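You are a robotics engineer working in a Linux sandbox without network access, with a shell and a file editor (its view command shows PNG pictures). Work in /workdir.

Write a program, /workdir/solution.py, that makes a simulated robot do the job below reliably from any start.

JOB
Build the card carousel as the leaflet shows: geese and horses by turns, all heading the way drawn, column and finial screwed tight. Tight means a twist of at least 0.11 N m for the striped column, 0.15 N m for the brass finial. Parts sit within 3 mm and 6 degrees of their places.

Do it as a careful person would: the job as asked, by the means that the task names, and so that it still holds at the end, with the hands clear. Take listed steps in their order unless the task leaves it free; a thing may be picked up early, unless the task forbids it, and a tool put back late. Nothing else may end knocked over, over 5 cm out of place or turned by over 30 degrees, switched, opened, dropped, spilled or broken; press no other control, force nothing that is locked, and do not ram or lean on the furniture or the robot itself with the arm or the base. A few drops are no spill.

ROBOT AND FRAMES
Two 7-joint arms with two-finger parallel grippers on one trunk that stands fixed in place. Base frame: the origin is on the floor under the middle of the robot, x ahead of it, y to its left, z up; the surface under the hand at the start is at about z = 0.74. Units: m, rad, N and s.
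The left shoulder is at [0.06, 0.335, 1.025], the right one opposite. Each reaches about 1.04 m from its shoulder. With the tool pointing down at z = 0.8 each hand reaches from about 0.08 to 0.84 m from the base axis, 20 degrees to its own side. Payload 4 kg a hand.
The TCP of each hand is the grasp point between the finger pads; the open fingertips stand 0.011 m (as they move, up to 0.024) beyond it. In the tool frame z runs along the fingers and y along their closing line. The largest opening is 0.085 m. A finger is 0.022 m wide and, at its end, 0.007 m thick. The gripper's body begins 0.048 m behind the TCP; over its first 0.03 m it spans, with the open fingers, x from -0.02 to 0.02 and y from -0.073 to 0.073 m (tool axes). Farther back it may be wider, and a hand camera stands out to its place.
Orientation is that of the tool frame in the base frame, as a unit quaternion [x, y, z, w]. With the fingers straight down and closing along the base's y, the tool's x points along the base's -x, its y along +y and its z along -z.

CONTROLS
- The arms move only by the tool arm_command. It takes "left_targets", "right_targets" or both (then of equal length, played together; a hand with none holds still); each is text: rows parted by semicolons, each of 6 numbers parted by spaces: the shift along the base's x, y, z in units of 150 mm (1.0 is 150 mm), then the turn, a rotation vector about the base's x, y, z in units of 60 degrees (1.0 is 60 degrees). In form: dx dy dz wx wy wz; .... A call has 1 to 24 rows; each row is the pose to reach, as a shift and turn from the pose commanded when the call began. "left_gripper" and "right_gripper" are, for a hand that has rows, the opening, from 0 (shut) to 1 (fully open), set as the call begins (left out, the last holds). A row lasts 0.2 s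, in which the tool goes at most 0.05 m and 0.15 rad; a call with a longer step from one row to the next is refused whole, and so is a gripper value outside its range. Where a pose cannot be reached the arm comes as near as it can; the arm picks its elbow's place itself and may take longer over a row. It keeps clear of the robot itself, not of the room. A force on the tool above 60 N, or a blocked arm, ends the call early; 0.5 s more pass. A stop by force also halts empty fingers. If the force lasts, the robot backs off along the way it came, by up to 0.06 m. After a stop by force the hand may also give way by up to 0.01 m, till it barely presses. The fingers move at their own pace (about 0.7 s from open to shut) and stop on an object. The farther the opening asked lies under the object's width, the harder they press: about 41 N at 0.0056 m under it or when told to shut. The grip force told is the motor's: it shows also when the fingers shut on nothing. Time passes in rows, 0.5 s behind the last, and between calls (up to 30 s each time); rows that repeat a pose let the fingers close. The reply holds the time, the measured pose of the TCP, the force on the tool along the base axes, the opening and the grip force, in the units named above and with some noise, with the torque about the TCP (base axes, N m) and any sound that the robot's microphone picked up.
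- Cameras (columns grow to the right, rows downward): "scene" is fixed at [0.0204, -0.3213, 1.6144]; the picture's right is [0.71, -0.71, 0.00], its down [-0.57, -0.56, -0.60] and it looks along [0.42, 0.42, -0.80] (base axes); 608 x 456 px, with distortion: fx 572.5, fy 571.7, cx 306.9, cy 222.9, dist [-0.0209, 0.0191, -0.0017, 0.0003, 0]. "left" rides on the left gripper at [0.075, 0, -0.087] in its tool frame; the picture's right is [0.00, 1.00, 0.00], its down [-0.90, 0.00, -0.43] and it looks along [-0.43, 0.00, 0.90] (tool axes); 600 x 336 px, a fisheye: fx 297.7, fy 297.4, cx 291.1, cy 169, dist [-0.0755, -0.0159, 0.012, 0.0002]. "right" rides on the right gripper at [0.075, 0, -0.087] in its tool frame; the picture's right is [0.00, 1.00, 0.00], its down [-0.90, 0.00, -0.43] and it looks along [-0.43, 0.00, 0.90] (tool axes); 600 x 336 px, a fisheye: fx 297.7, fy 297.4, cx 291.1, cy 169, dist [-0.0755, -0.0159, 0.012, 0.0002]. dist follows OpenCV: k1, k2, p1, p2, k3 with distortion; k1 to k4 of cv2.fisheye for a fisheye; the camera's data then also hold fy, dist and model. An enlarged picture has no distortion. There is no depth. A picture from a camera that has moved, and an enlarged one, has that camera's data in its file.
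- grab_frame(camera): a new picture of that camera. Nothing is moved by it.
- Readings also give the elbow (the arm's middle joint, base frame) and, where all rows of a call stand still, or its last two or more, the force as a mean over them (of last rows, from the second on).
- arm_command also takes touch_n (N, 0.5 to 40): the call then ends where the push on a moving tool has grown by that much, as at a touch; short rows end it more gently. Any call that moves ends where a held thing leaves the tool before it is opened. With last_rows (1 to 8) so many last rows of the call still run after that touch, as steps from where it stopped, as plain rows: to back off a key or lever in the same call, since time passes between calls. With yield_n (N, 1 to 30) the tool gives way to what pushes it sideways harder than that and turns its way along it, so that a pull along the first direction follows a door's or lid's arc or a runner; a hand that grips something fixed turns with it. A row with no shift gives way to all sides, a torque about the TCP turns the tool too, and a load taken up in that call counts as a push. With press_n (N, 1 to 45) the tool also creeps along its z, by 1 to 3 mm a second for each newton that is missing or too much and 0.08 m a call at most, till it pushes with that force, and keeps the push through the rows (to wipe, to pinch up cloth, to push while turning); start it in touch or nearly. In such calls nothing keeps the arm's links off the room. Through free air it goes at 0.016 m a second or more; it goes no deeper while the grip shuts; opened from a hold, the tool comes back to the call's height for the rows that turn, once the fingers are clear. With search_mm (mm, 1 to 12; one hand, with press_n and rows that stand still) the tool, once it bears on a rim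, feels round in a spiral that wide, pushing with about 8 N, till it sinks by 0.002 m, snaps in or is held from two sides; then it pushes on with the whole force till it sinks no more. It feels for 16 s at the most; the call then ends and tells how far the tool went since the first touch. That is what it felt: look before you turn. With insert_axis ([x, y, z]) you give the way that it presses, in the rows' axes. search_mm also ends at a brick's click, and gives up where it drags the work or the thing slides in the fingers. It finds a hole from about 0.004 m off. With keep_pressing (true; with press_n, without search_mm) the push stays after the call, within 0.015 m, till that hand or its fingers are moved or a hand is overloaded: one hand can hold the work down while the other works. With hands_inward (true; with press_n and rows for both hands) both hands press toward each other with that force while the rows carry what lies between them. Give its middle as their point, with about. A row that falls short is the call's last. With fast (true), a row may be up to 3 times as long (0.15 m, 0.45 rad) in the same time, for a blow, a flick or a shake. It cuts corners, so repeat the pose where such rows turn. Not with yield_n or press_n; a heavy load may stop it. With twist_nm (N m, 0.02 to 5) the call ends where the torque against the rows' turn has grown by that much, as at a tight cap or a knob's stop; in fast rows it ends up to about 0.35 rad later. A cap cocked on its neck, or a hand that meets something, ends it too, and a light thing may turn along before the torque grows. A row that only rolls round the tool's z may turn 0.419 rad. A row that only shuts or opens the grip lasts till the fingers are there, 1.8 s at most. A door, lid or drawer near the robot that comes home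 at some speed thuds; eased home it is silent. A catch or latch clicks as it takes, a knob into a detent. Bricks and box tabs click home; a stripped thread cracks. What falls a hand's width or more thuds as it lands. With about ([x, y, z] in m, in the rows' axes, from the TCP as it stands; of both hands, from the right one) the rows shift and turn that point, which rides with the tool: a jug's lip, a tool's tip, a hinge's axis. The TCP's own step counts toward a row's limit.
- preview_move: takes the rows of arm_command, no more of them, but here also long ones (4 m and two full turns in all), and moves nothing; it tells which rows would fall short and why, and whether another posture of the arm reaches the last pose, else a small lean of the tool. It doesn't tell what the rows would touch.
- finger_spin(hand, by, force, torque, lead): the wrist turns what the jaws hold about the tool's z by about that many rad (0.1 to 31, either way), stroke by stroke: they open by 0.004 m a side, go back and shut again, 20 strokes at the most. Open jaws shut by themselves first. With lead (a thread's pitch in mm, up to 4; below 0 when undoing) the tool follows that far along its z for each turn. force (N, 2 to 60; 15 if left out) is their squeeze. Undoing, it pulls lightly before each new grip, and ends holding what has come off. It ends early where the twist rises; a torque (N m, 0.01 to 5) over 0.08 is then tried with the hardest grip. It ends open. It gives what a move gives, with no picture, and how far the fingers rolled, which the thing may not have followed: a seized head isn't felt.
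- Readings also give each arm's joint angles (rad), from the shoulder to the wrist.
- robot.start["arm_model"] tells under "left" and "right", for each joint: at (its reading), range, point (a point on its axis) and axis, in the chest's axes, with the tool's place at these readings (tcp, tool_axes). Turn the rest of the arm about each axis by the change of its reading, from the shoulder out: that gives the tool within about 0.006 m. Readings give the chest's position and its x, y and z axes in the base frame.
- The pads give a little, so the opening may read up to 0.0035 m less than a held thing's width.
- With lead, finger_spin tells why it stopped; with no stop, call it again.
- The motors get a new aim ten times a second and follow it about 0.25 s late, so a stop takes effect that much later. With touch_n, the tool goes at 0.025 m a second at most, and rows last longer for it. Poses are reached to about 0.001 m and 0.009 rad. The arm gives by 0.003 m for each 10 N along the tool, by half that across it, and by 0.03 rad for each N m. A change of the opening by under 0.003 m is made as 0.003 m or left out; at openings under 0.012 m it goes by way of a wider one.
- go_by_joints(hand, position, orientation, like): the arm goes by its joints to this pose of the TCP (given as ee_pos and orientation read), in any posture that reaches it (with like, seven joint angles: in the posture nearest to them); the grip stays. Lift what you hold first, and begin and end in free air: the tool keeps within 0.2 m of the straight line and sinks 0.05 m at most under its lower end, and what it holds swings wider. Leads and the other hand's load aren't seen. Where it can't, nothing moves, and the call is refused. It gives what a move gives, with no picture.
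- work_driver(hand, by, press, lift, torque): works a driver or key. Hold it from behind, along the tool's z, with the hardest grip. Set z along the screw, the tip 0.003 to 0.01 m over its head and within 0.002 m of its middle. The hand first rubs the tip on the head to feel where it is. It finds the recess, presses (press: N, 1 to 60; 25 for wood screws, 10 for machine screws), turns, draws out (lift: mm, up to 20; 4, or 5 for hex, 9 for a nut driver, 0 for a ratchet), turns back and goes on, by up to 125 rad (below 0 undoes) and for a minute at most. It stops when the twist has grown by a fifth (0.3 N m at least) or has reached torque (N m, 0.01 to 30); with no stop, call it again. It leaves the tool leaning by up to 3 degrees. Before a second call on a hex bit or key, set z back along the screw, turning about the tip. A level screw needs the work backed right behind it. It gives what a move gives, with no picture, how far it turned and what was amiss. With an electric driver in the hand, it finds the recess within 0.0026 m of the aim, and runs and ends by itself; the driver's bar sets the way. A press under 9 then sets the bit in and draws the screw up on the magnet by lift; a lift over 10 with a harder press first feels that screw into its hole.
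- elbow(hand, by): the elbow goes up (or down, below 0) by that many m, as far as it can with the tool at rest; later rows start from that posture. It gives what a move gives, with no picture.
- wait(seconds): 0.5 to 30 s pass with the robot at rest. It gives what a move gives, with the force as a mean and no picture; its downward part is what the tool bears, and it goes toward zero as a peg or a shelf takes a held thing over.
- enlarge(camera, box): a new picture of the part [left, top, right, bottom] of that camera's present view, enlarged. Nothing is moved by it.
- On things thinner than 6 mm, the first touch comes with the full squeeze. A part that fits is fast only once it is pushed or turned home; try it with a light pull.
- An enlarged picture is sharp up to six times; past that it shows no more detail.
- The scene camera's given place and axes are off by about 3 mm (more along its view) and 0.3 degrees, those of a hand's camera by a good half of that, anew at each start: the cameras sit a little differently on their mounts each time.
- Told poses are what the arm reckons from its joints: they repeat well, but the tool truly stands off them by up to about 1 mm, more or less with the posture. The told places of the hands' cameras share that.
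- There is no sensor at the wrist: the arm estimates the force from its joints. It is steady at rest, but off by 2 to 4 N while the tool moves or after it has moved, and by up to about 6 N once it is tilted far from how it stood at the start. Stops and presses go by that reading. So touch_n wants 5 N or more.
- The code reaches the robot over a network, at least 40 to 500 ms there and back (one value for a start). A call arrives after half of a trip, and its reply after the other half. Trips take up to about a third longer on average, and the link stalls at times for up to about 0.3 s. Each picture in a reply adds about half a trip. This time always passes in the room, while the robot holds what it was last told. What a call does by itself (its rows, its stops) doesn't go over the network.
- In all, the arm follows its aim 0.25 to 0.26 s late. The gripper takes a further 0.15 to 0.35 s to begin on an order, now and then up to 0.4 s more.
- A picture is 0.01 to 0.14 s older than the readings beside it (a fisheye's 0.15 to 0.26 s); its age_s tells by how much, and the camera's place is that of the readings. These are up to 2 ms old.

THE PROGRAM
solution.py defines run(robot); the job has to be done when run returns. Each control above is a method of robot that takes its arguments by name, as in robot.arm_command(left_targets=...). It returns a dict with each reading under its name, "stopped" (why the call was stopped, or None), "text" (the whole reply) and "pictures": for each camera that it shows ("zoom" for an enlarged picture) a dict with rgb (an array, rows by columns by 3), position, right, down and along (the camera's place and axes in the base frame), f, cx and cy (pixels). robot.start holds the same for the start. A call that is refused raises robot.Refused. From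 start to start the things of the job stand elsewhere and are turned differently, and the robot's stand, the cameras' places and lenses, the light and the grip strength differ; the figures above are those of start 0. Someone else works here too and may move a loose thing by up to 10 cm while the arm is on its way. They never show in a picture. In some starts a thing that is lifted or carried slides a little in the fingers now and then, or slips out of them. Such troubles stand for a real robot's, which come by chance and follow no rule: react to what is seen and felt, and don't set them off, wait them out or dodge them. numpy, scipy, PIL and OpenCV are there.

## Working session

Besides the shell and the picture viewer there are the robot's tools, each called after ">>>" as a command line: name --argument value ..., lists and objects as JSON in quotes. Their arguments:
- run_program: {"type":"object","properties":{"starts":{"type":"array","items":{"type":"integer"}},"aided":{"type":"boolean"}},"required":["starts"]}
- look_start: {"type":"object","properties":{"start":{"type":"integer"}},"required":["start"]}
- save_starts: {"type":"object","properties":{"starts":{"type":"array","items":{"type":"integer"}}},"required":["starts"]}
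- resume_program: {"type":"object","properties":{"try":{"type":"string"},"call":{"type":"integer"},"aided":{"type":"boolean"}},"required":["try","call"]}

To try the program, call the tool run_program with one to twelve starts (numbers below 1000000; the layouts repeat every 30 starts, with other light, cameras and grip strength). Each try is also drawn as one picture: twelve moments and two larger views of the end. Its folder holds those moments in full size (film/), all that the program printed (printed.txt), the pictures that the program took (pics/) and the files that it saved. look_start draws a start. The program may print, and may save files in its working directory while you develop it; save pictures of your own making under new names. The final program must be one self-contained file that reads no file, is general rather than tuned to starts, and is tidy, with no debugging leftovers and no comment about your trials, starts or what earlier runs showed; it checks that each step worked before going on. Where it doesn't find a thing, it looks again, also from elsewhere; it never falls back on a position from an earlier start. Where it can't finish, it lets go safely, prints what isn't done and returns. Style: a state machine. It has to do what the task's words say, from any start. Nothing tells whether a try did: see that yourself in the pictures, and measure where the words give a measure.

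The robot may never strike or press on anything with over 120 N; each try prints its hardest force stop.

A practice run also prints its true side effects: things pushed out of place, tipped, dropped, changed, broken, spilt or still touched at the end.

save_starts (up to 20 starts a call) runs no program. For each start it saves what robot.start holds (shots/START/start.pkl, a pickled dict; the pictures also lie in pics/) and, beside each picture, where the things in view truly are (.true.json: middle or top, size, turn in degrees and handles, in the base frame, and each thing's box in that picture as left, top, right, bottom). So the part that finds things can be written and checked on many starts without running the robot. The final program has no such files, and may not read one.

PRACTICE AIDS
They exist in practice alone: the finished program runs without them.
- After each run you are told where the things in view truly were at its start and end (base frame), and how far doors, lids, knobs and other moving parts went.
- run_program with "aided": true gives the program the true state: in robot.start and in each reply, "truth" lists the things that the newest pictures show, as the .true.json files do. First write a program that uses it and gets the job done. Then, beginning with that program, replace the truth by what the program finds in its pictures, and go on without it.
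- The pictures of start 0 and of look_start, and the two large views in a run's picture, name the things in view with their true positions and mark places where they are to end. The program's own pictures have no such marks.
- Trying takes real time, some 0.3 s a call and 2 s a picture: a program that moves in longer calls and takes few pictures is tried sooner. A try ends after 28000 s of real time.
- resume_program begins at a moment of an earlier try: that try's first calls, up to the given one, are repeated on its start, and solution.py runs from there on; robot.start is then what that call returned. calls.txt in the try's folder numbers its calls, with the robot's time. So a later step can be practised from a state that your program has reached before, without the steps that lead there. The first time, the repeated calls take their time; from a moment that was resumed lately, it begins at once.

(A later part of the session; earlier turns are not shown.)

```bash
cd /workdir && ls runs/066_start143/ | grep -v "^f[0-9]\|state" ; grep -c . runs/066_start143/screw.txt; awk '/== SCREW finial/{p=1} /== CHECK finial/{if(p) exit} p' runs/066_start143/log.txt | cut -c1-200 | head -60
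```

```text
calls.txt
film.png
log.txt
printed.txt
solution.py
truth2.pkl
truth3.pkl
views1.pkl
views2.pkl
views3.pkl
[591 1547s] == SCREW finial 10 t=1330 previews 282
[593 1549s]    f148_finial_last_look sup 0.94 p [493.6  26.1 923.5] loc [0.  0.1 0. ] rot [0. 0. 0.] TRUE d[-1.  1.  0.] tilt 0 yaw -147.0 (est lean 0.0 yaw 31)
[595 1552s]       l {'touch_n': 10} p [493.2  25.5 949.2] F [-0.5  1.3 -0.6] Tz 0.15 w 35.5 g 0   [('l base', -114.0), ('column', 171.0), ('finial', -147.0)]
[596 1554s]       l {'left_gripper': 0.0} p [493.3  25.8 949. ] F [-1.9  2.   0.4] Tz 0.18 w 23.6 g 36   [('l base', -114.0), ('column', 171.0), ('finial', -147.0)]
[597 1579s]       l {'press_n': 4.0, 'twist_nm': 0.35} p [495.   25.7 948.5] F [3.  1.7 2.7] Tz -0.10 w 23.6 g 36   [('l base', -117.0), ('column', 169.0), ('finial', 25.0)]
[598 1585s]       l {'left_gripper': 0.4235294117647059} p [494.9  25.3 948.4] F [-0.1  1.9  0.2] Tz -0.11 w 36.5 g 0   [('l base', -117.0), ('column', 168.0), ('finial', 25.0)]
[601 1594s]       l {'left_gripper': 0.0} p [494.2  25.6 950.2] F [ 0.7 -0.4  0.7] Tz 0.07 w 23.6 g 36   [('l base', -117.0), ('column', 168.0), ('finial', 25.0)]
[602 1621s]       l {'press_n': 4.0, 'twist_nm': 0.35} p [493.6  24.9 948.7] F [ 0.6 -2.8  4.2] Tz -0.02 w 23.6 g 36   [('l base', -118.0), ('column', 167.0), ('finial', -161.0)]
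[603 1624s]       l {'left_gripper': 0.4235294117647059} p [493.3  25.5 946.9] F [-0.7 -0.3  1.9] Tz 0.12 w 35.5 g 0   [('l base', -118.0), ('column', 167.0), ('finial', -161.0)]
[606 1631s]       l {'left_gripper': 0.0} p [494.7  26.3 950. ] F [ 0.8 -1.1  1.2] Tz -0.12 w 23.9 g 35   [('l base', -118.0), ('column', 167.0), ('finial', -161.0)]
[607 1669s]       l {'press_n': 4.0, 'twist_nm': 0.35} p [491.1  25.3 950.1] F [-3.7 -0.9  3.3] Tz -0.07 w 23.9 g 36   [('l base', -122.0), ('column', 164.0), ('finial', 12.0)]
[608 1674s]       l {'left_gripper': 0.4235294117647059} p [493.5  26.9 949. ] F [-1.4  0.2  0.9] Tz -0.03 w 35.9 g 0   [('l base', -122.0), ('column', 164.0), ('finial', 9.0)]
[611 1683s]       l {'left_gripper': 0.0} p [492.9  26.2 949.8] F [-2.7  1.6  1.7] Tz 0.04 w 23.6 g 36   [('l base', -122.0), ('column', 164.0), ('finial', 9.0)]
[612 1711s]       l {'press_n': 4.0, 'twist_nm': 0.35} p [492.6  25.4 948.6] F [-2.8  2.6  4.1] Tz -0.17 w 23.6 g 36   [('l base', -124.0), ('column', 162.0), ('finial', -179.0)]
[613 1718s]       l {'left_gripper': 0.4235294117647059} p [491.7  25.4 948.7] F [0.  2.2 0.7] Tz -0.12 w 35.9 g 0   [('l base', -124.0), ('column', 162.0), ('finial', -179.0)]
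[616 1727s]       l {'left_gripper': 0.0} p [492.7  26.2 949.3] F [-1.4  2.2  2. ] Tz -0.08 w 23.6 g 36   [('l base', -124.0), ('column', 162.0), ('finial', -179.0)]
[617 1756s]       l {'press_n': 4.0, 'twist_nm': 0.35} p [494.3  26.5 948.4] F [1.8 3.8 3.5] Tz 0.00 w 23.6 g 36   [('l base', -126.0), ('column', 160.0), ('finial', -8.0)]
[618 1763s]       l {'left_gripper': 0.4235294117647059} p [494.4  26.5 948.3] F [-0.7  2.1  0.5] Tz -0.03 w 36.5 g 0   [('l base', -126.0), ('column', 160.0), ('finial', -8.0)]
[621 1772s]       l {'left_gripper': 0.0} p [494.1  26.  949.5] F [1.2 0.4 1.3] Tz 0.04 w 23.6 g 36   [('l base', -126.0), ('column', 160.0), ('finial', -8.0)]
[622 1797s]       l {'press_n': 4.0, 'twist_nm': 0.35} p [493.7  26.1 948.5] F [-0.2  1.2  3. ] Tz -0.02 w 23.6 g 36   [('l base', -127.0), ('column', 159.0), ('finial', 171.0)]
[623 1801s]       l {'left_gripper': 0.4235294117647059} p [493.8  26.1 947.2] F [-1.5  0.6  0.3] Tz 0.09 w 36.5 g 0   [('l base', -127.0), ('column', 159.0), ('finial', 171.0)]
[626 1809s]       l {'left_gripper': 0.0} p [493.8  26.1 950.3] F [-0.8  0.3 -0.4] Tz -0.26 w 23.9 g 36   [('l base', -127.0), ('column', 159.0), ('finial', 171.0)]
[627 1815s]       l {'press_n': 4.0, 'twist_nm': 0.25} p [493.9  26.2 950.2] F [-0.3  0.6  1.6] Tz -0.10 w 23.9 g 36 stopped in row 4 (left hand): the torque grew by the amount asked; the commanded po
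[628 1822s]       l {'press_n': 4.0} p [494.   26.2 950. ] F [-1.2  0.1  3.3] Tz -0.03 w 23.6 g 36   [('l base', -127.0), ('column', 159.0), ('finial', 168.0)]
[629 1834s]       l {'press_n': 4.0, 'twist_nm': 0.25} p [494.1  26.  949.9] F [-0.9  0.6  1.3] Tz -0.16 w 23.6 g 36 stopped in row 12 (left hand): the torque grew by the amount asked; the commanded p
[630 1841s]       l {'press_n': 4.0} p [494.4  26.  949.6] F [-0.6  1.2  3.3] Tz 0.26 w 23.6 g 36   [('l base', -127.0), ('column', 159.0), ('finial', 138.0)]
[631 1845s]       l {'left_gripper': 0.4235294117647059} p [494.4  26.  949.6] F [-0.1  1.1 -0.9] Tz 0.07 w 35.9 g 0   [('l base', -127.0), ('column', 159.0), ('finial', 138.0)]
[634 1850s]       l {'left_gripper': 0.0} p [493.9  26.5 950.4] F [ 0.3 -0.8  0.1] Tz -0.09 w 23.6 g 35   [('l base', -127.0), ('column', 159.0), ('finial', 138.0)]
[635 1855s]       l {'press_n': 4.0, 'twist_nm': 0.25} p [494.   26.4 950.2] F [ 0.3 -0.6  1.5] Tz -0.11 w 23.6 g 36 stopped in row 3 (left hand): the torque grew by the amount asked; the commanded po
[636 1862s]       l {'press_n': 4.0} p [494.4  26.9 949.6] F [0.4 0.1 3.9] Tz 0.28 w 23.9 g 36   [('l base', -127.0), ('column', 158.0), ('finial', 137.0)]
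[637 1874s]       l {'press_n': 4.0, 'twist_nm': 0.25} p [494.2  26.1 947.9] F [-0.3  0.2  3.7] Tz 0.22 w 23.6 g 36   [('l base', -127.0), ('column', 158.0), ('finial', 135.0)]
[638 1878s]       l {'left_gripper': 0.4235294117647059} p [493.8  25.9 946.5] F [-0.3  0.5  0.3] Tz -0.04 w 35.9 g 0   [('l base', -127.0), ('column', 158.0), ('finial', 135.0)]
[639 1881s]       l {'left_gripper': 0.0} p [493.9  25.9 946.8] F [-0.3  0.3  0.6] Tz -0.05 w 23.6 g 36   [('l base', -127.0), ('column', 158.0), ('finial', 135.0)]
[641 1890s]       l {'left_gripper': 0.4235294117647059} p [493.8  26.2 946.7] F [-1.2  0.6  1.2] Tz 0.03 w 35.9 g 0   [('l base', -128.0), ('column', 158.0), ('finial', 134.0)]grep: runs/066_start143/screw.txt: No such file or directory
```

```bash
cd /workdir && cat src/*.py | diff - solution.py && wc -l src/*.py && ls runs | tail -20
```

```text
   198 src/00_head.py
   266 src/10_vision.py
   130 src/15_survey.py
   133 src/20_shapes.py
   275 src/25_kinds.py
   246 src/30_hand.py
   297 src/35_room.py
   270 src/40_plan.py
   262 src/45_eyes.py
   460 src/50_job.py
  2537 total
077_start104
078_start102
079_start106
079_start107
079_start108
079_start109
079_start110
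079_start111
080_start110
080_start112
080_start113
080_start114
080_start115
080_start116
081_start117
081_start118
081_start119
081_start120
081_start121
081_start122
```

```bash
cd /workdir && sed -n 1,420p src/50_job.py
```

```text
# ---------------------------------------------------------------- the job

class State(Enum):
    SURVEY = auto()
    CALIBRATE = auto()
    FIND = auto()
    PICK = auto()
    RELAY = auto()
    MOUNT = auto()
    SCREW = auto()
    CHECK = auto()
    STRAIGHTEN = auto()
    TURN_DECK = auto()
    REVIEW = auto()
    LOOK_OVER = auto()
    UNSCREW = auto()
    RECOVER = auto()
    FINISH = auto()
    DONE = auto()


PROBES = millimetres((0, 0, 0), (0, 0, 0), (-1.4, 0, 0), (1.4, 0, 0), (0, 0, 0),  # where to aim, miss after miss
                     (-2.8, 0, 0), (2.8, 0, 0), (0, 1.2, 0), (0, -1.2, 0))
DECK_PLAY = 2 * MM  # how far the deck dips under a push at a slot
STROKE, SNUG, PRESS = 188 * DEG, 8 * DEG, 4.0
TROUBLES_PER_STEP, RELAYS_PER_STEP, STRAIGHTENINGS_PER_PART, STROKES_PER_PART = 10, 10, 3, 40
REVIEWS, REOPENINGS = 4, 3


class Job:
    def __init__(self, robot):
        self.link = Link(robot)
        self.hands = [Hand(self.link, side) for side in ("left", "right")]
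        self.room = Room()
        self.pilot = Pilot(self.hands, self.room)
        self.planner = Planner(self.pilot)
        self.eyes = Eyes(self.planner)
        self.calibrated = self.reviewed = self.looked_over = False
        self.part = None  # the part of this step, once it is chosen
        self.reviews = 0
        self.reopenings = 0  # how often the canopy has had to come off again
        self.troubles, self.relays, self.misses, self.straightenings = Counter(), Counter(), Counter(), Counter()
        self.state = State.SURVEY

    @property
    def step(self):
        return len(STEPS) - len(self.room.to_do())

    def run(self):
        while self.state is not State.DONE:
            self.planner.doubt = 0.04 * self.troubles[self.step]
            try:
                self.state = getattr(self, self.state.name.lower())()
            except Trouble as trouble:
                print(f"{self.state.name}: {trouble}")
                self.troubles[self.step] += 1
                self.state = State.RECOVER if self.troubles[self.step] < TROUBLES_PER_STEP else State.FINISH

    def pending(self):
        """The state in which the job goes on."""
        room, load = self.room, self.room.load
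        if not self.calibrated:
            return State.CALIBRATE
        if load:
            aside = room.in_the_way(load.part) or (load.taken_lying and not load.part.kind.foot)
            return State.RELAY if aside else State.MOUNT
        covers = [part for part in room.mounted() if room.in_the_way(part)]
        if covers:
            self.part = covers[-1]
            return State.UNSCREW if self.part.kind.twist else State.PICK
        self.part = self.part or next((part for part in room.mounted() if not part.checked), None)
        if self.part and self.part.mounted:
            return State.SCREW if self.part.kind.twist and not self.part.tight else State.CHECK
        if not room.to_do():
            return State.FINISH if self.looked_over else State.LOOK_OVER
        return State.REVIEW if room.to_do()[0] is CANOPY and not self.reviewed else State.FIND

    # ------------------------------------------------------------ states

    def survey(self):
        """Looks over the whole table."""
        self.eyes.overlook()
        self.eyes.read_views(self.part)
        if self.room.widest() is DECK and self.room.riders():
            self.eyes.count_seats()
        return self.pending()

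    def calibrate(self):
        """Learns how each camera sits on its hand, and reads the survey anew with that."""
        for hand in self.hands:
            self.eyes.calibrate(hand)
        self.calibrated, self.room.mat, self.room.holders = True, None, []
        self.eyes.read_views(self.part)
        return State.FIND

    def find(self):
        """Takes a close look where the survey has spotted the next part, until it is found."""
        room = self.room
        if not self.part or not self.part.pose:
            self.part = min(room.loose(self.part.kind if self.part else room.to_do()[0]),
                            key=lambda part: level_distance(part.pose.p, room.carousel.p) if part.pose else np.inf)
        part = self.part
        while part.pose and not self.eyes.examine(part):
            room.blanks.append(part.middle)
            part.pose = room.leads.pop(0) if room.leads else None
        if not part.pose:
            raise Trouble(f"the {part.kind.name} is not in sight")
        fell, room.leads, room.blanks, room.left_at = room.left_at is not None, [], [], None
        if fell and part.kind is CANOPY and level_distance(part.pose.p, room.carousel.p) > CANOPY_RADIUS:
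            self.part = None
            return State.REVIEW
        return State.PICK

    def pick(self):
        """Takes the part with a grip that also suits its seat, or else a place on the way there."""
        part, kind, planner = self.part, self.part.kind, self.planner
        for_its_seat = (kind.foot or not part.lying) and not self.room.in_the_way(part)
        direct = for_its_seat and planner.transfer(part, self.room.places(kind, part.lying))
        if not direct and kind in FIGURES and (not part.lying or self.relays[self.step] % 4):
            if planner.transfer(part, [(0.0, part.pose)]):
                return State.TURN_DECK
        plan = direct or planner.transfer(part, planner.way_stations(part))
        if not plan:
            raise Trouble(f"no hand can get at the {kind.name}")
        _, hand, grip = plan
        self.reach_for(hand, part, grip)
        if kind.foot and part.lying:
            hand.shift(-PINCH_DEPTH * EZ, 0.7 * MM, touch_n=5)  # or the fingers may shut above it
        self.take_hold(hand, grip)
        load = self.room.load = Load(hand, part, grip, part.pose)
        part.mounted, part.checked, part.turned = False, False, 0.0
        closing = hand.pose.R[:, 1]
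        load.place_at(part.pose.shifted(dot(hand.pose.p - part.middle, closing) * closing))
        if kind.foot and UPRIGHT < part.pose.lean < 10 * DEG:
            hand.move(load.pose().erect() @ load.grip.tool)  # or its foot would jam as it is drawn out
        on_axis_of_carousel = level_distance(part.pose.p, self.room.carousel.p) < 10 * MM
        self.rise(hand, (HOVER + (kind.mouth - part.pose.p[2] if on_axis_of_carousel else 0)) * EZ, 4 * MM)
        return State.MOUNT if direct else State.RELAY

    def relay(self):
        """Sets the part down, so that the next grip is a better one or so that it is out of the way."""
        load = self.room.load
        self.relays[self.step] += 1
        places = self.planner.way_stations(load.part) + [(8.0, load.source)]
        choice = self.planner.place(load.hand, load.part, load.grip, places)
        if not choice or self.relays[self.step] > RELAYS_PER_STEP:
            raise Trouble(f"the {load.part.kind.name} cannot be brought to its seat")
        self.set_down(choice[1])
        if self.room.in_the_way(load.part):
            self.part = self.room.left_at = None
        return self.pending()

    def mount(self):
        """Puts the part in the hand onto the carousel."""
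        room, load = self.room, self.room.load
        hand, part, kind, grip = load.hand, load.part, load.part.kind, load.grip
        choice = (self.planner.place(hand, part, grip, room.places(kind, load.taken_lying))
                  or self.planner.place(hand, part, grip, room.places(kind, True)))
        if not choice:
            return State.RELAY
        self.reviewed = self.reviewed and kind not in FIGURES
        seat = room.carousel.inverse() @ choice[1]
        mouth, rest = (Pose(at_height(seat.p, z), seat.R) for z in (kind.mouth, kind.seat + kind.thread))
        self.eyes.sight(mouth)
        load.goal = room.carousel @ rest
        self.pilot.travel(hand, room.carousel @ mouth.shifted(HOVER * EZ) @ grip.tool)
        if kind.foot:
            self.eyes.measure_foot(mouth)
        else:
            self.eyes.measure_load()
        probe = level_frame(mouth.p, hand.pose).R @ PROBES[self.misses[part] % len(PROBES)]
        self.line_up((room.carousel @ mouth).shifted(probe))
        foot = self.lower_to(rest.p[2], lightly=bool(kind.foot))
        if foot.p[2] < (mouth.p[2] + rest.p[2]) / 2:
            del self.misses[part]
            if room.is_seat(kind, room.carousel @ rest):
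                room.add_to_carousel(part, room.carousel @ rest)
            else:
                part.pose = room.left_at = room.carousel @ rest
            self.let_go()
            return self.pending()
        if load.slim:  # the rim tells how far it has slid, which may have misled the eye
            load.grip, touched = grip, kind.mouth - (DECK_PLAY if kind in FIGURES else 0.0)
            load.place_at(load.pose().shifted((touched - load.pose().p[2]) * EZ))
        self.rise(hand, HOVER * EZ, 4 * MM)
        self.misses[part] += 1
        if self.misses[part] % len(PROBES) == 0:
            raise Trouble(f"the {kind.name} does not go into its seat")
        return State.MOUNT

    def screw(self):
        """Turns the part clockwise, stroke by stroke, until it is down its thread and feels tight.

        The twist is felt only roughly and the base may turn along, so one sign of tightness is not trusted alone.
        Signs are the stops and twists of the last strokes, and each quarter turn to spare.
        While the finial still runs free and can be undone alone, the figures below it are looked over.
        """
        part, kind = self.part, self.part.kind
        hand, grip = self.reach_to_turn(part, -STROKE - 2 * SNUG)
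        start, signs = part.pose @ grip.tool, deque(maxlen=3)
        for _ in range(STROKES_PER_PART):
            ahead, last = kind.run_down - part.turned, kind.home - kind.run_down + 2 * DEG
            if kind is FINIAL and ahead < 1.5 * STROKE and not self.looked_over and self.reopenings < REOPENINGS:
                self.clear_of(hand, part)
                return State.LOOK_OVER
            turned, stops, twist = self.stroke(hand, grip, np.clip(ahead, last, STROKE), brisk=ahead > last)
            part.turn_by(turned)
            signs.append(stops + sum(twist > share * kind.twist for share in (1.15, 2, 3)))
            spare = (part.turned - kind.home) / (90 * DEG)
            if spare > 0 and sum(signs) + int(spare) >= kind.signs:
                self.take_hold(hand, grip)
                hand.roll(-SNUG, 0.04)  # without the push, which relieves the thread
                hand.grip(grip.opening)
                part.pose, part.tight = Pose(at_height(self.room.carousel.p, kind.seat), part.pose.R), True
                self.looked_over = False
                self.clear_of(hand, part)
                return State.CHECK
            hand.roll(turned, 0.4)
            hand.move(start)
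        raise Trouble(f"the {kind.name} does not get tight")

    def check(self):
        """Looks whether the part sits in its place."""
        part = self.part
        pose = self.eyes.inspect(part)
        if not pose or np.linalg.norm(pose.p - part.pose.p) > 2.5 * MM or pose.lean > ASLANT:
            if not part.tight:
                part.pose = self.room.left_at = pose or part.pose
                part.mounted = False
            raise Trouble(f"the {part.kind.name} does not sit in its place")
        if part.kind in FIGURES and pose.lean > UPRIGHT and self.straightenings[part] < STRAIGHTENINGS_PER_PART:
            return State.STRAIGHTEN
        part.checked, self.part = True, None
        return self.pending()

    def straighten(self):
        """Pinches a figure that leans in its slot, which draws it upright."""
        self.straightenings[self.part] += 1
        self.reviewed = self.reviewed and self.reviews >= REVIEWS
        self.lead_round([self.part], 0.0)
        return State.CHECK

    def turn_deck(self):
        """Turns the deck by one of its figures, to bring the free seats within reach."""
        self.relays[self.step] += 1
        to_the_robot = min((wrap(np.pi - bearing(place.p - self.room.carousel.p))
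                            for _, place in self.room.places(self.part.kind, self.part.lying)), key=abs)
        angle = np.copysign(45 * DEG, to_the_robot)
        if self.relays[self.step] > RELAYS_PER_STEP or not self.lead_round(self.room.mounted(*FIGURES), angle):
            raise Trouble(f"no seat for the {self.part.kind.name} is within reach")
        return State.FIND

    def review(self):
        """Looks at all figures before the canopy covers them, as handling one may have tipped the others."""
        for part in self.eyes.doubtful_figures():
            part.checked = False
        self.reviewed, self.reviews = True, self.reviews + 1
        self.straightenings.clear()
        return self.pending()

    def look_over(self):
        """Looks under the canopy whether all figures have stayed in their seats."""
        self.looked_over = True
        missing = self.eyes.missing_figures()
        for part in missing:
            part.checked = False
        if self.room.mounted(FINIAL)[0].tight:
            return State.FINISH
        if missing:
            self.reviewed = self.looked_over = False
            self.reopenings += 1
        return self.pending()

    def unscrew(self):
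        """Turns the finial back off its thread, with a turn to spare."""
        part = self.part
        hand, grip = self.reach_to_turn(part, STROKE)
        start = part.pose @ grip.tool
        while part.turned > -2 * np.pi:
            self.take_hold(hand, grip)
            stopped = hand.roll(STROKE, 0.16)
            if stopped:
                raise Trouble(f"the {part.kind.name} does not come off: {stopped}")
            part.turn_by(-STROKE)
            hand.grip(grip.opening)
            hand.roll(-STROKE, 0.4)
            hand.move(start)
        self.clear_of(hand, part)
        return State.PICK

    def recover(self):
        """Frees the hands, and has everything looked at anew."""
        load = self.room.load
        if load and not load.hand.holds(load.grip):
            over_its_goal = load.goal and level_distance(load.pose().p, load.goal.p) < 15 * MM
            load.part.pose, self.room.left_at, self.room.load = None, load.goal if over_its_goal else load.pose(), None
        for hand in self.hands:
            hand.settle()
            if hand.pose.p[2] < 1.0:
                if not self.room.load_of(hand) and hand.reading("grasp_force") > 5:
                    hand.grip(hand.width + 12 * MM)
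                hand.shift(min(0.1, 1.02 - hand.pose.p[2]) * way_out(hand.pose), 0.012)
                hand.settle()
        return State.SURVEY

    def finish(self):
        """Puts down what is still held, clears the hands and tells what is not done."""
        undone = [kind.name for kind in self.room.to_do()]
        letting_go = [self.recover, self.give_back, self.drop_gently] if undone else []
        for action in letting_go + [partial(self.pilot.park, hand) for hand in self.hands]:
            try:
                action()
            except Trouble as trouble:
                print(f"FINISH: {trouble}")
        print("Not done: " + ", ".join(undone) if undone else "The carousel is built.")
        return State.DONE

    # ------------------------------------------------------------ handling

    @staticmethod
    def rise(hand, by, step):
        stopped = hand.shift(by, step)
        if stopped:
            raise Trouble(f"the {hand.side} hand was stopped on its way up: {stopped}")

    def clear_of(self, hand, part):
        self.rise(hand, over(hand.pose, hand.width, part.top).p - hand.pose.p, 0.012)

    def reach_for(self, hand, part, grip):
        """Brings the open fingers round the part, after a last look from above."""
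        self.pilot.travel(hand, over(part.pose @ grip.tool, grip.opening, part.top), grip.opening)
        self.eyes.last_look(hand, part)
        self.descend(hand, part, grip)

    def reach_to_turn(self, part, angle):
        """Brings fingers that can turn the part by this angle round it, at one height however far it has sunk."""
        choice = self.planner.turning([part], angle)
        if not choice:
            raise Trouble(f"no hand can turn the {part.kind.name}")
        _, hand, _, grip = choice
        grip = replace(grip, tool=grip.tool.shifted(part.sunk * EZ))
        self.reach_for(hand, part, grip)
        return hand, grip

    def descend(self, hand, part, grip):
        goal = part.pose @ grip.tool
        hand.move(over(goal, grip.opening, part.top, 6 * MM))
        if hand.shift(goal.p - hand.pose.p, 4 * MM, touch_n=10) and hand.pose.p[2] > goal.p[2] + 1.5 * MM:
            self.room.bumps.append(goal)
            raise Trouble(f"the fingers met something on their way down to the {part.kind.name}")

    def take_hold(self, hand, grip):
        hand.grip(0.0)
        if not hand.holds(grip):
            raise Trouble(f"the fingers did not close on the {self.part.kind.name}")

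    def lead_round(self, figures, angle):
        """Pinches one of these figures upright and leads it round by the angle; returns whether one was in reach."""
        choice = self.planner.turning(figures, angle)
        if choice:
            _, hand, figure, grip = choice
            grip = replace(grip, opening=grip.opening + 7 * MM)
            self.pilot.travel(hand, over(figure.pose @ grip.tool, grip.opening, figure.top), grip.opening)
            self.eyes.locate_carousel(hand)
            self.descend(hand, figure, grip)
            self.take_hold(hand, grip)
            if angle:
                hand.roll(angle, 0.04, about=at_height(self.room.carousel.p - hand.pose.p, 0).tolist())
                self.room.move_carousel(self.room.carousel.spun(angle))
            hand.grip(grip.opening)
            self.clear_of(hand, figure)
        return bool(choice)

    def line_up(self, mouth):
        """Brings the load's foot down to just above this pose, correcting its way as it goes."""
        load = self.room.load
        unloaded = load.hand.reading("ft_force")[2]
        for _ in range(7):
            foot = load.pose(load.hand.glance().tool)
            off, height = at_height(mouth.p - foot.p, 0), foot.p[2] - mouth.p[2]
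            if height < 4.5 * MM and np.linalg.norm(off) < 0.6 * MM:
                return
            askew = turn_vector(mouth.R @ foot.R.T)
            askew = askew if np.linalg.norm(askew) > 0.7 * DEG else np.zeros(3)
            move = off + ((2.5 if 4.5 * MM < height < 12 * MM else 8) * MM - height) * EZ
            row = np.append(move - np.cross(askew, foot.p - load.hand.pose.p), askew)
            count = int(np.clip(np.linalg.norm(move) / (1.5 * MM), 4, 23))
            stopped = load.hand.send([row * min(k / count, 1) for k in range(1, count + 2)], touch_n=8)
            if stopped or load.hand.reading("ft_force")[2] > unloaded + 8:
                return

    def lower_to(self, z, lightly=False):
        """Lowers the load's foot to this height, or until it bears on something; returns the load's pose.

        Lightly, it ends a hair above that height: a push off the axis would rock the deck.
        """
        load, aim = self.room.load, z + (0.6 if lightly else -4) * MM
        for force in (6, 8):
            load.hand.shift((aim - load.pose().p[2]) * EZ, 1.3 * MM, touch_n=force)
            if not load.hand.holds(load.grip):
                raise Trouble(f"the {load.part.kind.name} has left the fingers")
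            if load.pose().p[2] < z + 2 * MM:
                break
        return load.pose()

    def stroke(self, hand, grip, angle, brisk):
        """Grips, turns clockwise and lets go; returns the turn, how often a twist stopped it, and the last twist.

        Pressing down keeps the base from turning along. A stop by twist turns the hand back a little,
        so a short slow turn follows it.
        """
        def turned():
            return wrap(midway - hand.pose.yaw) + angle / 2

        self.take_hold(hand, grip)
        midway, stops = hand.pose.yaw - angle / 2, 0
        step, limit = (0.16, 0.35) if brisk else (0.06, 0.25)
        while stops < 3 and turned() < angle - 2 * SNUG:
```

```bash
cd /workdir && sed -n 420,460p src/50_job.py; cat src/45_eyes.py
```

```text
        while stops < 3 and turned() < angle - 2 * SNUG:
            if not hand.roll(turned() - angle, step, press_n=PRESS, twist_nm=limit):
                break
            hand.roll(-SNUG, 0.04, press_n=PRESS)
            stops += 1
        loaded = hand.reading("ft_torque")[2]
        hand.grip(grip.opening)
        return turned(), stops, loaded - hand.reading("ft_torque")[2]

    def let_go(self):
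        load, self.room.load = self.room.load, None
        load.hand.grip(load.grip.opening)
        self.clear_of(load.hand, load.part)

    def set_down(self, place):
        load = self.room.load
        self.pilot.travel(load.hand, place.shifted(HOVER * EZ) @ load.grip.tool)
        into_holder = load.part.kind.foot and not load.taken_lying
        if not (into_holder or place.toppled):
            self.eyes.measure_load()
        self.line_up(place.shifted((TAB_LENGTH if into_holder else 3 * MM) * EZ))
        self.lower_to(place.p[2])
        load.part.pose = self.room.left_at = place
        self.let_go()

    def give_back(self):
        if self.room.load:
            self.set_down(self.room.load.source)

    def drop_gently(self):
        """Lowers a load that could not be given back onto whatever is below it, and lets go."""
        load = self.room.load
        if load:
            load.hand.settle()
            load.hand.shift(-self.room.over_floor(load.pose().point(load.part.kind.surface)) * EZ, 4 * MM, touch_n=6)
            load.part.pose = load.pose()
            self.let_go()


def run(robot):
    Job(robot).run()


# ---------------------------------------------------------------- looking

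SURVEY_STATIONS = [(0.42, 0.17, 0), (0.42, 0.17, -25), (0.58, 0.17, -30), (0.50, 0.36, -25)]  # x, |y|, tilt
TRACED, GLIMPSED, SEEN, FIGURE_SEEN, WELL_SEEN = 0.25, 0.33, 0.45, 0.58, 0.7  # shares of an outline that lie on edges
ASLANT = 5.5 * DEG  # the lean from which a part does not sit in its place


class Eyes:
    """Looks with the hands' cameras, and keeps up to date where things are thought to be."""

    def __init__(self, planner):
        self.planner, self.pilot, self.hands, self.room = planner, planner.pilot, planner.hands, planner.room
        self.surveys = 0
        self.views = []  # of the last survey, each with the hand that took it

    def free_hands(self):
        return [hand for hand in self.hands if not self.room.load_of(hand)]

    def overlook(self):
        """Takes whole pictures of the table with the free hands, each time from other places."""
        free, middle = self.free_hands(), self.room.mat.p[1] if self.room.mat else 0.0
        elsewhere = middle * EY + 0.04 * min(self.surveys, 1) * heading(2.4 * self.surveys)
        self.surveys, self.views = self.surveys + 1, []
        for hand in free:
            sides = (hand.sense,) if len(free) == 2 else (hand.sense, 0.1 * hand.sense)
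            for x, y, tilt in [(x, side * y, tilt) for side in sides for x, y, tilt in SURVEY_STATIONS]:
                choice = self.planner.station(hand, elsewhere + [x, y, 1.12], tilt * DEG)
                if choice:
                    self.pilot.travel(hand, choice[1])
                    if hand.width < FULL_OPENING - 3 * MM:
                        hand.grip(FULL_OPENING)
                    self.views.append((hand, hand.glance()))

    def read_views(self, sought):
        if not self.views:
            raise Trouble("no hand gets a view of the table")
        casts = {hand: colour_cast([view for other, view in self.views if other is hand]) for hand in dict(self.views)}
        for hand, view in self.views:
            view.set_mount(hand.mount_error)
        self.room.read(Survey([view for _, view in self.views], [casts[hand] for hand, _ in self.views]), sought)

    def calibrate(self, hand):
        """Looks at the base from all sides, to learn how the camera sits on this hand."""
        base, views, poses = self.room.parts[0], [], []
        top = base.pose.point(BASE_HEIGHT * EZ)
        around = bearing(top - SHOULDER[hand.side]) + hand.sense * degrees(40, 321, 56)
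        for yaw, tilts in zip(around, 3 * [(0, -15), (25, 12, 0)]):
            choice = self.planner.viewpoint([hand], top, 0.05, yaws=yaw + degrees(-20, 21, 10), tilts=tilts)
            if choice:
                self.pilot.travel(hand, choice[2])
                views.append(hand.look(top, BASE_RADIUS + 12 * MM))
                pose, support = find(views[-1:], base_shape, base.pose, leeway(9, 9, 7, (0.6, 0.6, 0)))
                if support < SEEN:
                    raise Trouble("the base is not where it was seen")
                poses.append(pose)
        if len(views) < 3:
            raise Trouble(f"the {hand.side} hand cannot look at the base from enough sides")
        self.room.move_carousel(Pose(at_height(hand.calibrate(views, base_shape, poses, MAT_Z).p, 0)))

    def from_two_sides(self, part, size):
        """Enlarged pictures of all within this size about a part's middle; a mounted one's carousel is measured too."""
        hands, views = self.free_hands(), []
        while len(views) < 2:
            choice = self.planner.viewpoint(hands, part.middle, size, part, views and views[0])
            if not choice:
                raise Trouble(f"no hand can look at the {part.kind.name}")
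            _, hand, pose = choice
            self.pilot.travel(hand, pose)
            if part.mounted and not views:
                self.locate_carousel(hand)
            hands = [hand]
            views.append(hand.look(part.middle, size + (8 if part.mounted else 20) * MM))
        return views

    @staticmethod
    def fit_best(views, kind, guesses, pose, support):
        """Tries to better a fit from one guess after another, until the part is well seen."""
        for guess, spans in guesses:
            if support < WELL_SEEN:
                found = find(views, kind.shape, guess, spans, guess @ Pose(kind.middle))
                pose, support = found if found[1] > support else (pose, support)
        return pose, support

    @staticmethod
    def fit_freely(views, kind, pose, support):
        """From the best fit of a part as it ought to stand, the same or a clearly better one in any attitude."""
        spans = leeway(4, 4, 5, (8, 8, 6 if kind.period else 0))
        while True:
            free, free_support = find(views, kind.shape, pose, spans, pose @ Pose(kind.middle))
            if free_support < support + 0.08:
                return pose, support
            pose, support = free, free_support

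    def examine(self, part):
        """Measures a loose part that has been spotted; returns whether it is there."""
        kind, views = part.kind, self.from_two_sides(part, part.kind.size)
        pose, support = part.pose, 0.0
        for guesses in (kind.guesses, kind.guesses, kind.second_guesses):
            pose, support = self.fit_best(views, kind, guesses(pose), pose, support)
        pose, support = self.fit_freely(views, kind, pose, support)
        if pose.toppled and kind is FLAG:
            pose = max(pose, pose.turned(np.pi * pose.R[:, 0], pose.point(PENNANT[1])),
                       key=lambda way_round: fit(views, long_end_shape, way_round, leeway(1, 1), way_round)[1])
        elif pose.toppled and not kind.period:
            pose = kind.unrolled(pose)
        rivals = [fit(views, other.shape, pose, leeway(1, 1, 1), pose)[1] for other in FIGURES
                  if kind in FIGURES and other is not kind]
        is_another = any(np.linalg.norm(pose.point(kind.middle) - other.middle) < 8 * MM
                         for other in self.room.mounted(*FIGURES))
        if is_another or support < (max(FIGURE_SEEN, *rivals) if rivals else SEEN):
            return False
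        part.pose = pose
        self.room.fit_leaflet_behind(part)
        return True

    def inspect(self, part):
        """Where a mounted part truly is; None if it is not seen near its seat."""
        kind, views = part.kind, self.from_two_sides(part, part.kind.size)
        lean = 6 if kind.foot else 0
        spans = leeway(2, 2, 0, (lean, lean if kind is FLAG else 0, 6 if kind.period else 0))
        pose, support = find(views, kind.shape, part.pose, spans, part.pose @ Pose(5 * MM * EZ))
        pose, support = self.fit_freely(views, kind, pose, support)
        return pose if support > GLIMPSED else None

    @staticmethod
    def in_its_seat(views, part):
        """Fits a mounted figure, which may lean as far as its slot lets it."""
        return find(views, part.kind.shape, part.pose, leeway(1, 1, 0, (6, 0, 0)), part.pose @ Pose(5 * MM * EZ))

    def count_seats(self):
        """Measures how a deck with figures on it is turned.

        Slots and poles tell that up to whole seats; that it has turned on by whole seats takes clear evidence.
        """
        def evidence(shift):
            return sum(seen[kind][(k + shift) % len(SEATS)] for k, kind in riders.items()) + 0.3 * (shift == 0)

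        room, riders = self.room, self.room.riders()
        views = self.from_two_sides(Part(COLUMN, room.mounted(COLUMN)[0].pose), BASE_RADIUS)
        deck, _ = find(views, disc_shape, room.carousel.shifted(DECK.seat * EZ), leeway(9, 9))
        deck, _ = find(views, any_seats_shape, deck, leeway(0, 0, 0, (0, 0, 31)))
        seen = {kind: [self.in_its_seat(views, Part(kind, deck @ seat))[1] for seat in SEATS] for kind in FIGURES}
        room.move_carousel(deck.shifted(-DECK.seat * EZ).spun(max(range(len(SEATS)), key=evidence) * DECK.period))

    def doubtful_figures(self):
        """The mounted figures that are not plainly seen to stand upright."""
        views = self.from_two_sides(self.room.mounted(COLUMN)[0], BASE_RADIUS + 10 * MM)
        fits = {part: self.in_its_seat(views, part) for part in self.room.mounted(*FIGURES)}
        return [part for part, (pose, support) in fits.items() if support < 0.4 or pose.lean > UPRIGHT]

    def missing_figures(self):
        """The figures that are not seen to stand in their seats from any side, below the canopy."""
        room, views, figures = self.room, [], self.room.mounted(*FIGURES)
        middle, canopy = at_height(room.carousel.p, figures[0].middle[2]), room.mounted(CANOPY)[0]
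        for yaw in np.array([50, 90, 130, -50, -90, -130]) * DEG:
            choice = self.planner.viewpoint(self.hands, middle, BASE_RADIUS, yaws=yaw + degrees(-20, 21, 10),
                                            tilts=(45, 35))
            if choice:
                self.pilot.travel(*choice[1:])
                views.append(choice[1].look(middle, BASE_RADIUS + 10 * MM))
                views[-1].blind(canopy.pose.point(CANOPY.surface))
        if not views:
            raise Trouble("no hand can look under the canopy")
        riders = joined(*[moved(part.kind.shape, room.carousel.inverse() @ part.pose) for part in figures])
        room.move_carousel(find(views, riders, room.carousel, leeway(3, 3, 0, (0, 0, 60)))[0])
        return [part for part in figures if not any(self.is_seen_seated(view, part) for view in views)]

    def is_seen_seated(self, view, part):
        pose, support = self.in_its_seat([view], part)
        return support > SEEN and pose.lean < ASLANT

    def last_look(self, hand, part):
        """Measures once more where a part is, from right above it.

        Of a flat part that is seen edge on, only the place and heading of its plane are measured.
        """
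        kind, view = part.kind, hand.look(part.middle, part.kind.size + 12 * MM)
        edge_on = kind.foot and abs(dot(hand.pose.R[:, 1], part.pose.R[:, 1])) > 0.7
        spans = leeway(0 if edge_on else 5, 5, 0, (0, 0, 4 if kind.period or part.lying else 0))
        pose, support = find([view], kind.shape, part.pose, spans, level_frame(part.middle, hand.pose))
        if support < GLIMPSED:
            raise Trouble(f"the {kind.name} is not where it was seen")
        part.pose = pose

    def look_past_load(self, hand, point, radius):
        view, load = hand.look(point, radius), self.room.load_of(hand)
        if load:
            view.blind(load.pose(view.tool).point(load.part.kind.surface))
        return view

    def locate_carousel(self, hand):
        """Measures where the carousel stands and how its deck is turned."""
        widest = self.room.widest()
        disc = self.room.carousel.shifted(widest.seat * EZ)
        view = self.look_past_load(hand, disc.point(10 * MM * EZ), CANOPY_RADIUS + 15 * MM)
        spans = leeway(9, 9, 0, (0, 0, 29 if widest is DECK else 0))
        pose, support = find([view], self.room.carousel_shape(), disc, spans)
        if support < TRACED:
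            raise Trouble("the carousel is not where it was seen")
        self.room.move_carousel(pose.shifted(-widest.seat * EZ))

    def sight(self, mouth):
        """Looks past the load at the carousel; mouth is where the load must go in, in the carousel's frame."""
        room, load = self.room, self.room.load
        tool = room.carousel @ mouth @ load.grip.tool
        choice = self.planner.sighting(tool.R, at_height(room.carousel.p, mouth.p[2]))
        if not choice:
            raise Trouble(f"the carousel cannot be seen past the {load.part.kind.name}")
        self.pilot.travel(load.hand, choice[1])
        self.locate_carousel(load.hand)
        if load.part.kind not in FIGURES:
            if not self.measure_mouth(self.look_past_load(load.hand, room.carousel.point(mouth.p), 20 * MM), mouth, 3):
                raise Trouble(f"the place for the {load.part.kind.name} is not seen")

    def measure_mouth(self, view, mouth, span):
        """Corrects the carousel's place by the shaft's tip, hole or slot that the load must meet, if that is seen."""
        due = self.room.carousel @ mouth
        pose, support = find([view], self.room.load.part.kind.socket, due, leeway(span, span))
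        if support > 0.5:
            self.room.move_carousel(self.room.carousel.shifted(pose.p - due.p))
        return support > 0.5

    def measure_foot(self, mouth):
        """Measures the foot of a slim load and the mouth below it, from one place.

        A foot that has slid down looks like one that is off towards the camera. The flag is thick enough
        for its apparent width to tell which it is; with a figure seen edge on, only a touch tells.
        """
        load = self.room.load
        kind, view = load.part.kind, load.hand.look(load.pose().p - 8 * MM * EZ, 25 * MM)
        self.measure_mouth(view, mouth, 1.6)
        if not load.slim:
            self.measure_load()
            return
        held = load.pose(view.tool)
        frame, lowered = level_frame(held.p, view.tool), held.shifted(-11 * MM * EZ)
        found = find([view], kind.foot, held, leeway(12, 2.5), frame, kind.beyond_foot)
        if kind is FLAG and (found[1] < WELL_SEEN or level_distance(found[0].p, held.p) > 2.5 * MM):
            slid = find([view], kind.foot, lowered, leeway(2, 2.5, 11), frame, kind.beyond_foot)
            found = slid if slid[1] > found[1] else found
            for _ in range(3):
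                found = fit([view], kind.foot, found[0], leeway(10, 2, 10), frame)
        self.note_load(view, *found)

    def measure_load(self):
        """Measures how the load sits in the fingers."""
        load, kind = self.room.load, self.room.load.part.kind
        view = load.hand.look(load.pose().point(kind.middle), kind.size + 10 * MM)
        pads = view.tool @ Pose(10 * MM * EZ)
        askew = 4 if kind.foot else 0.6
        found = find([view], kind.shape, load.pose(view.tool), leeway(4, 0.8, 2, (askew, 3, askew - 0.6)), pads)
        if found[1] < WELL_SEEN:
            slid = find([view], kind.shape, load.pose(view.tool), leeway(8, 0.8, 10, (askew, 15, askew - 0.6)), pads)
            found = slid if slid[1] > found[1] + 0.08 else found
        self.note_load(view, *found)

    def note_load(self, view, pose, support):
        if support < GLIMPSED:
            raise Trouble(f"the {self.room.load.part.kind.name} is not seen in the fingers")
        self.room.load.place_at(pose, view.tool)
```

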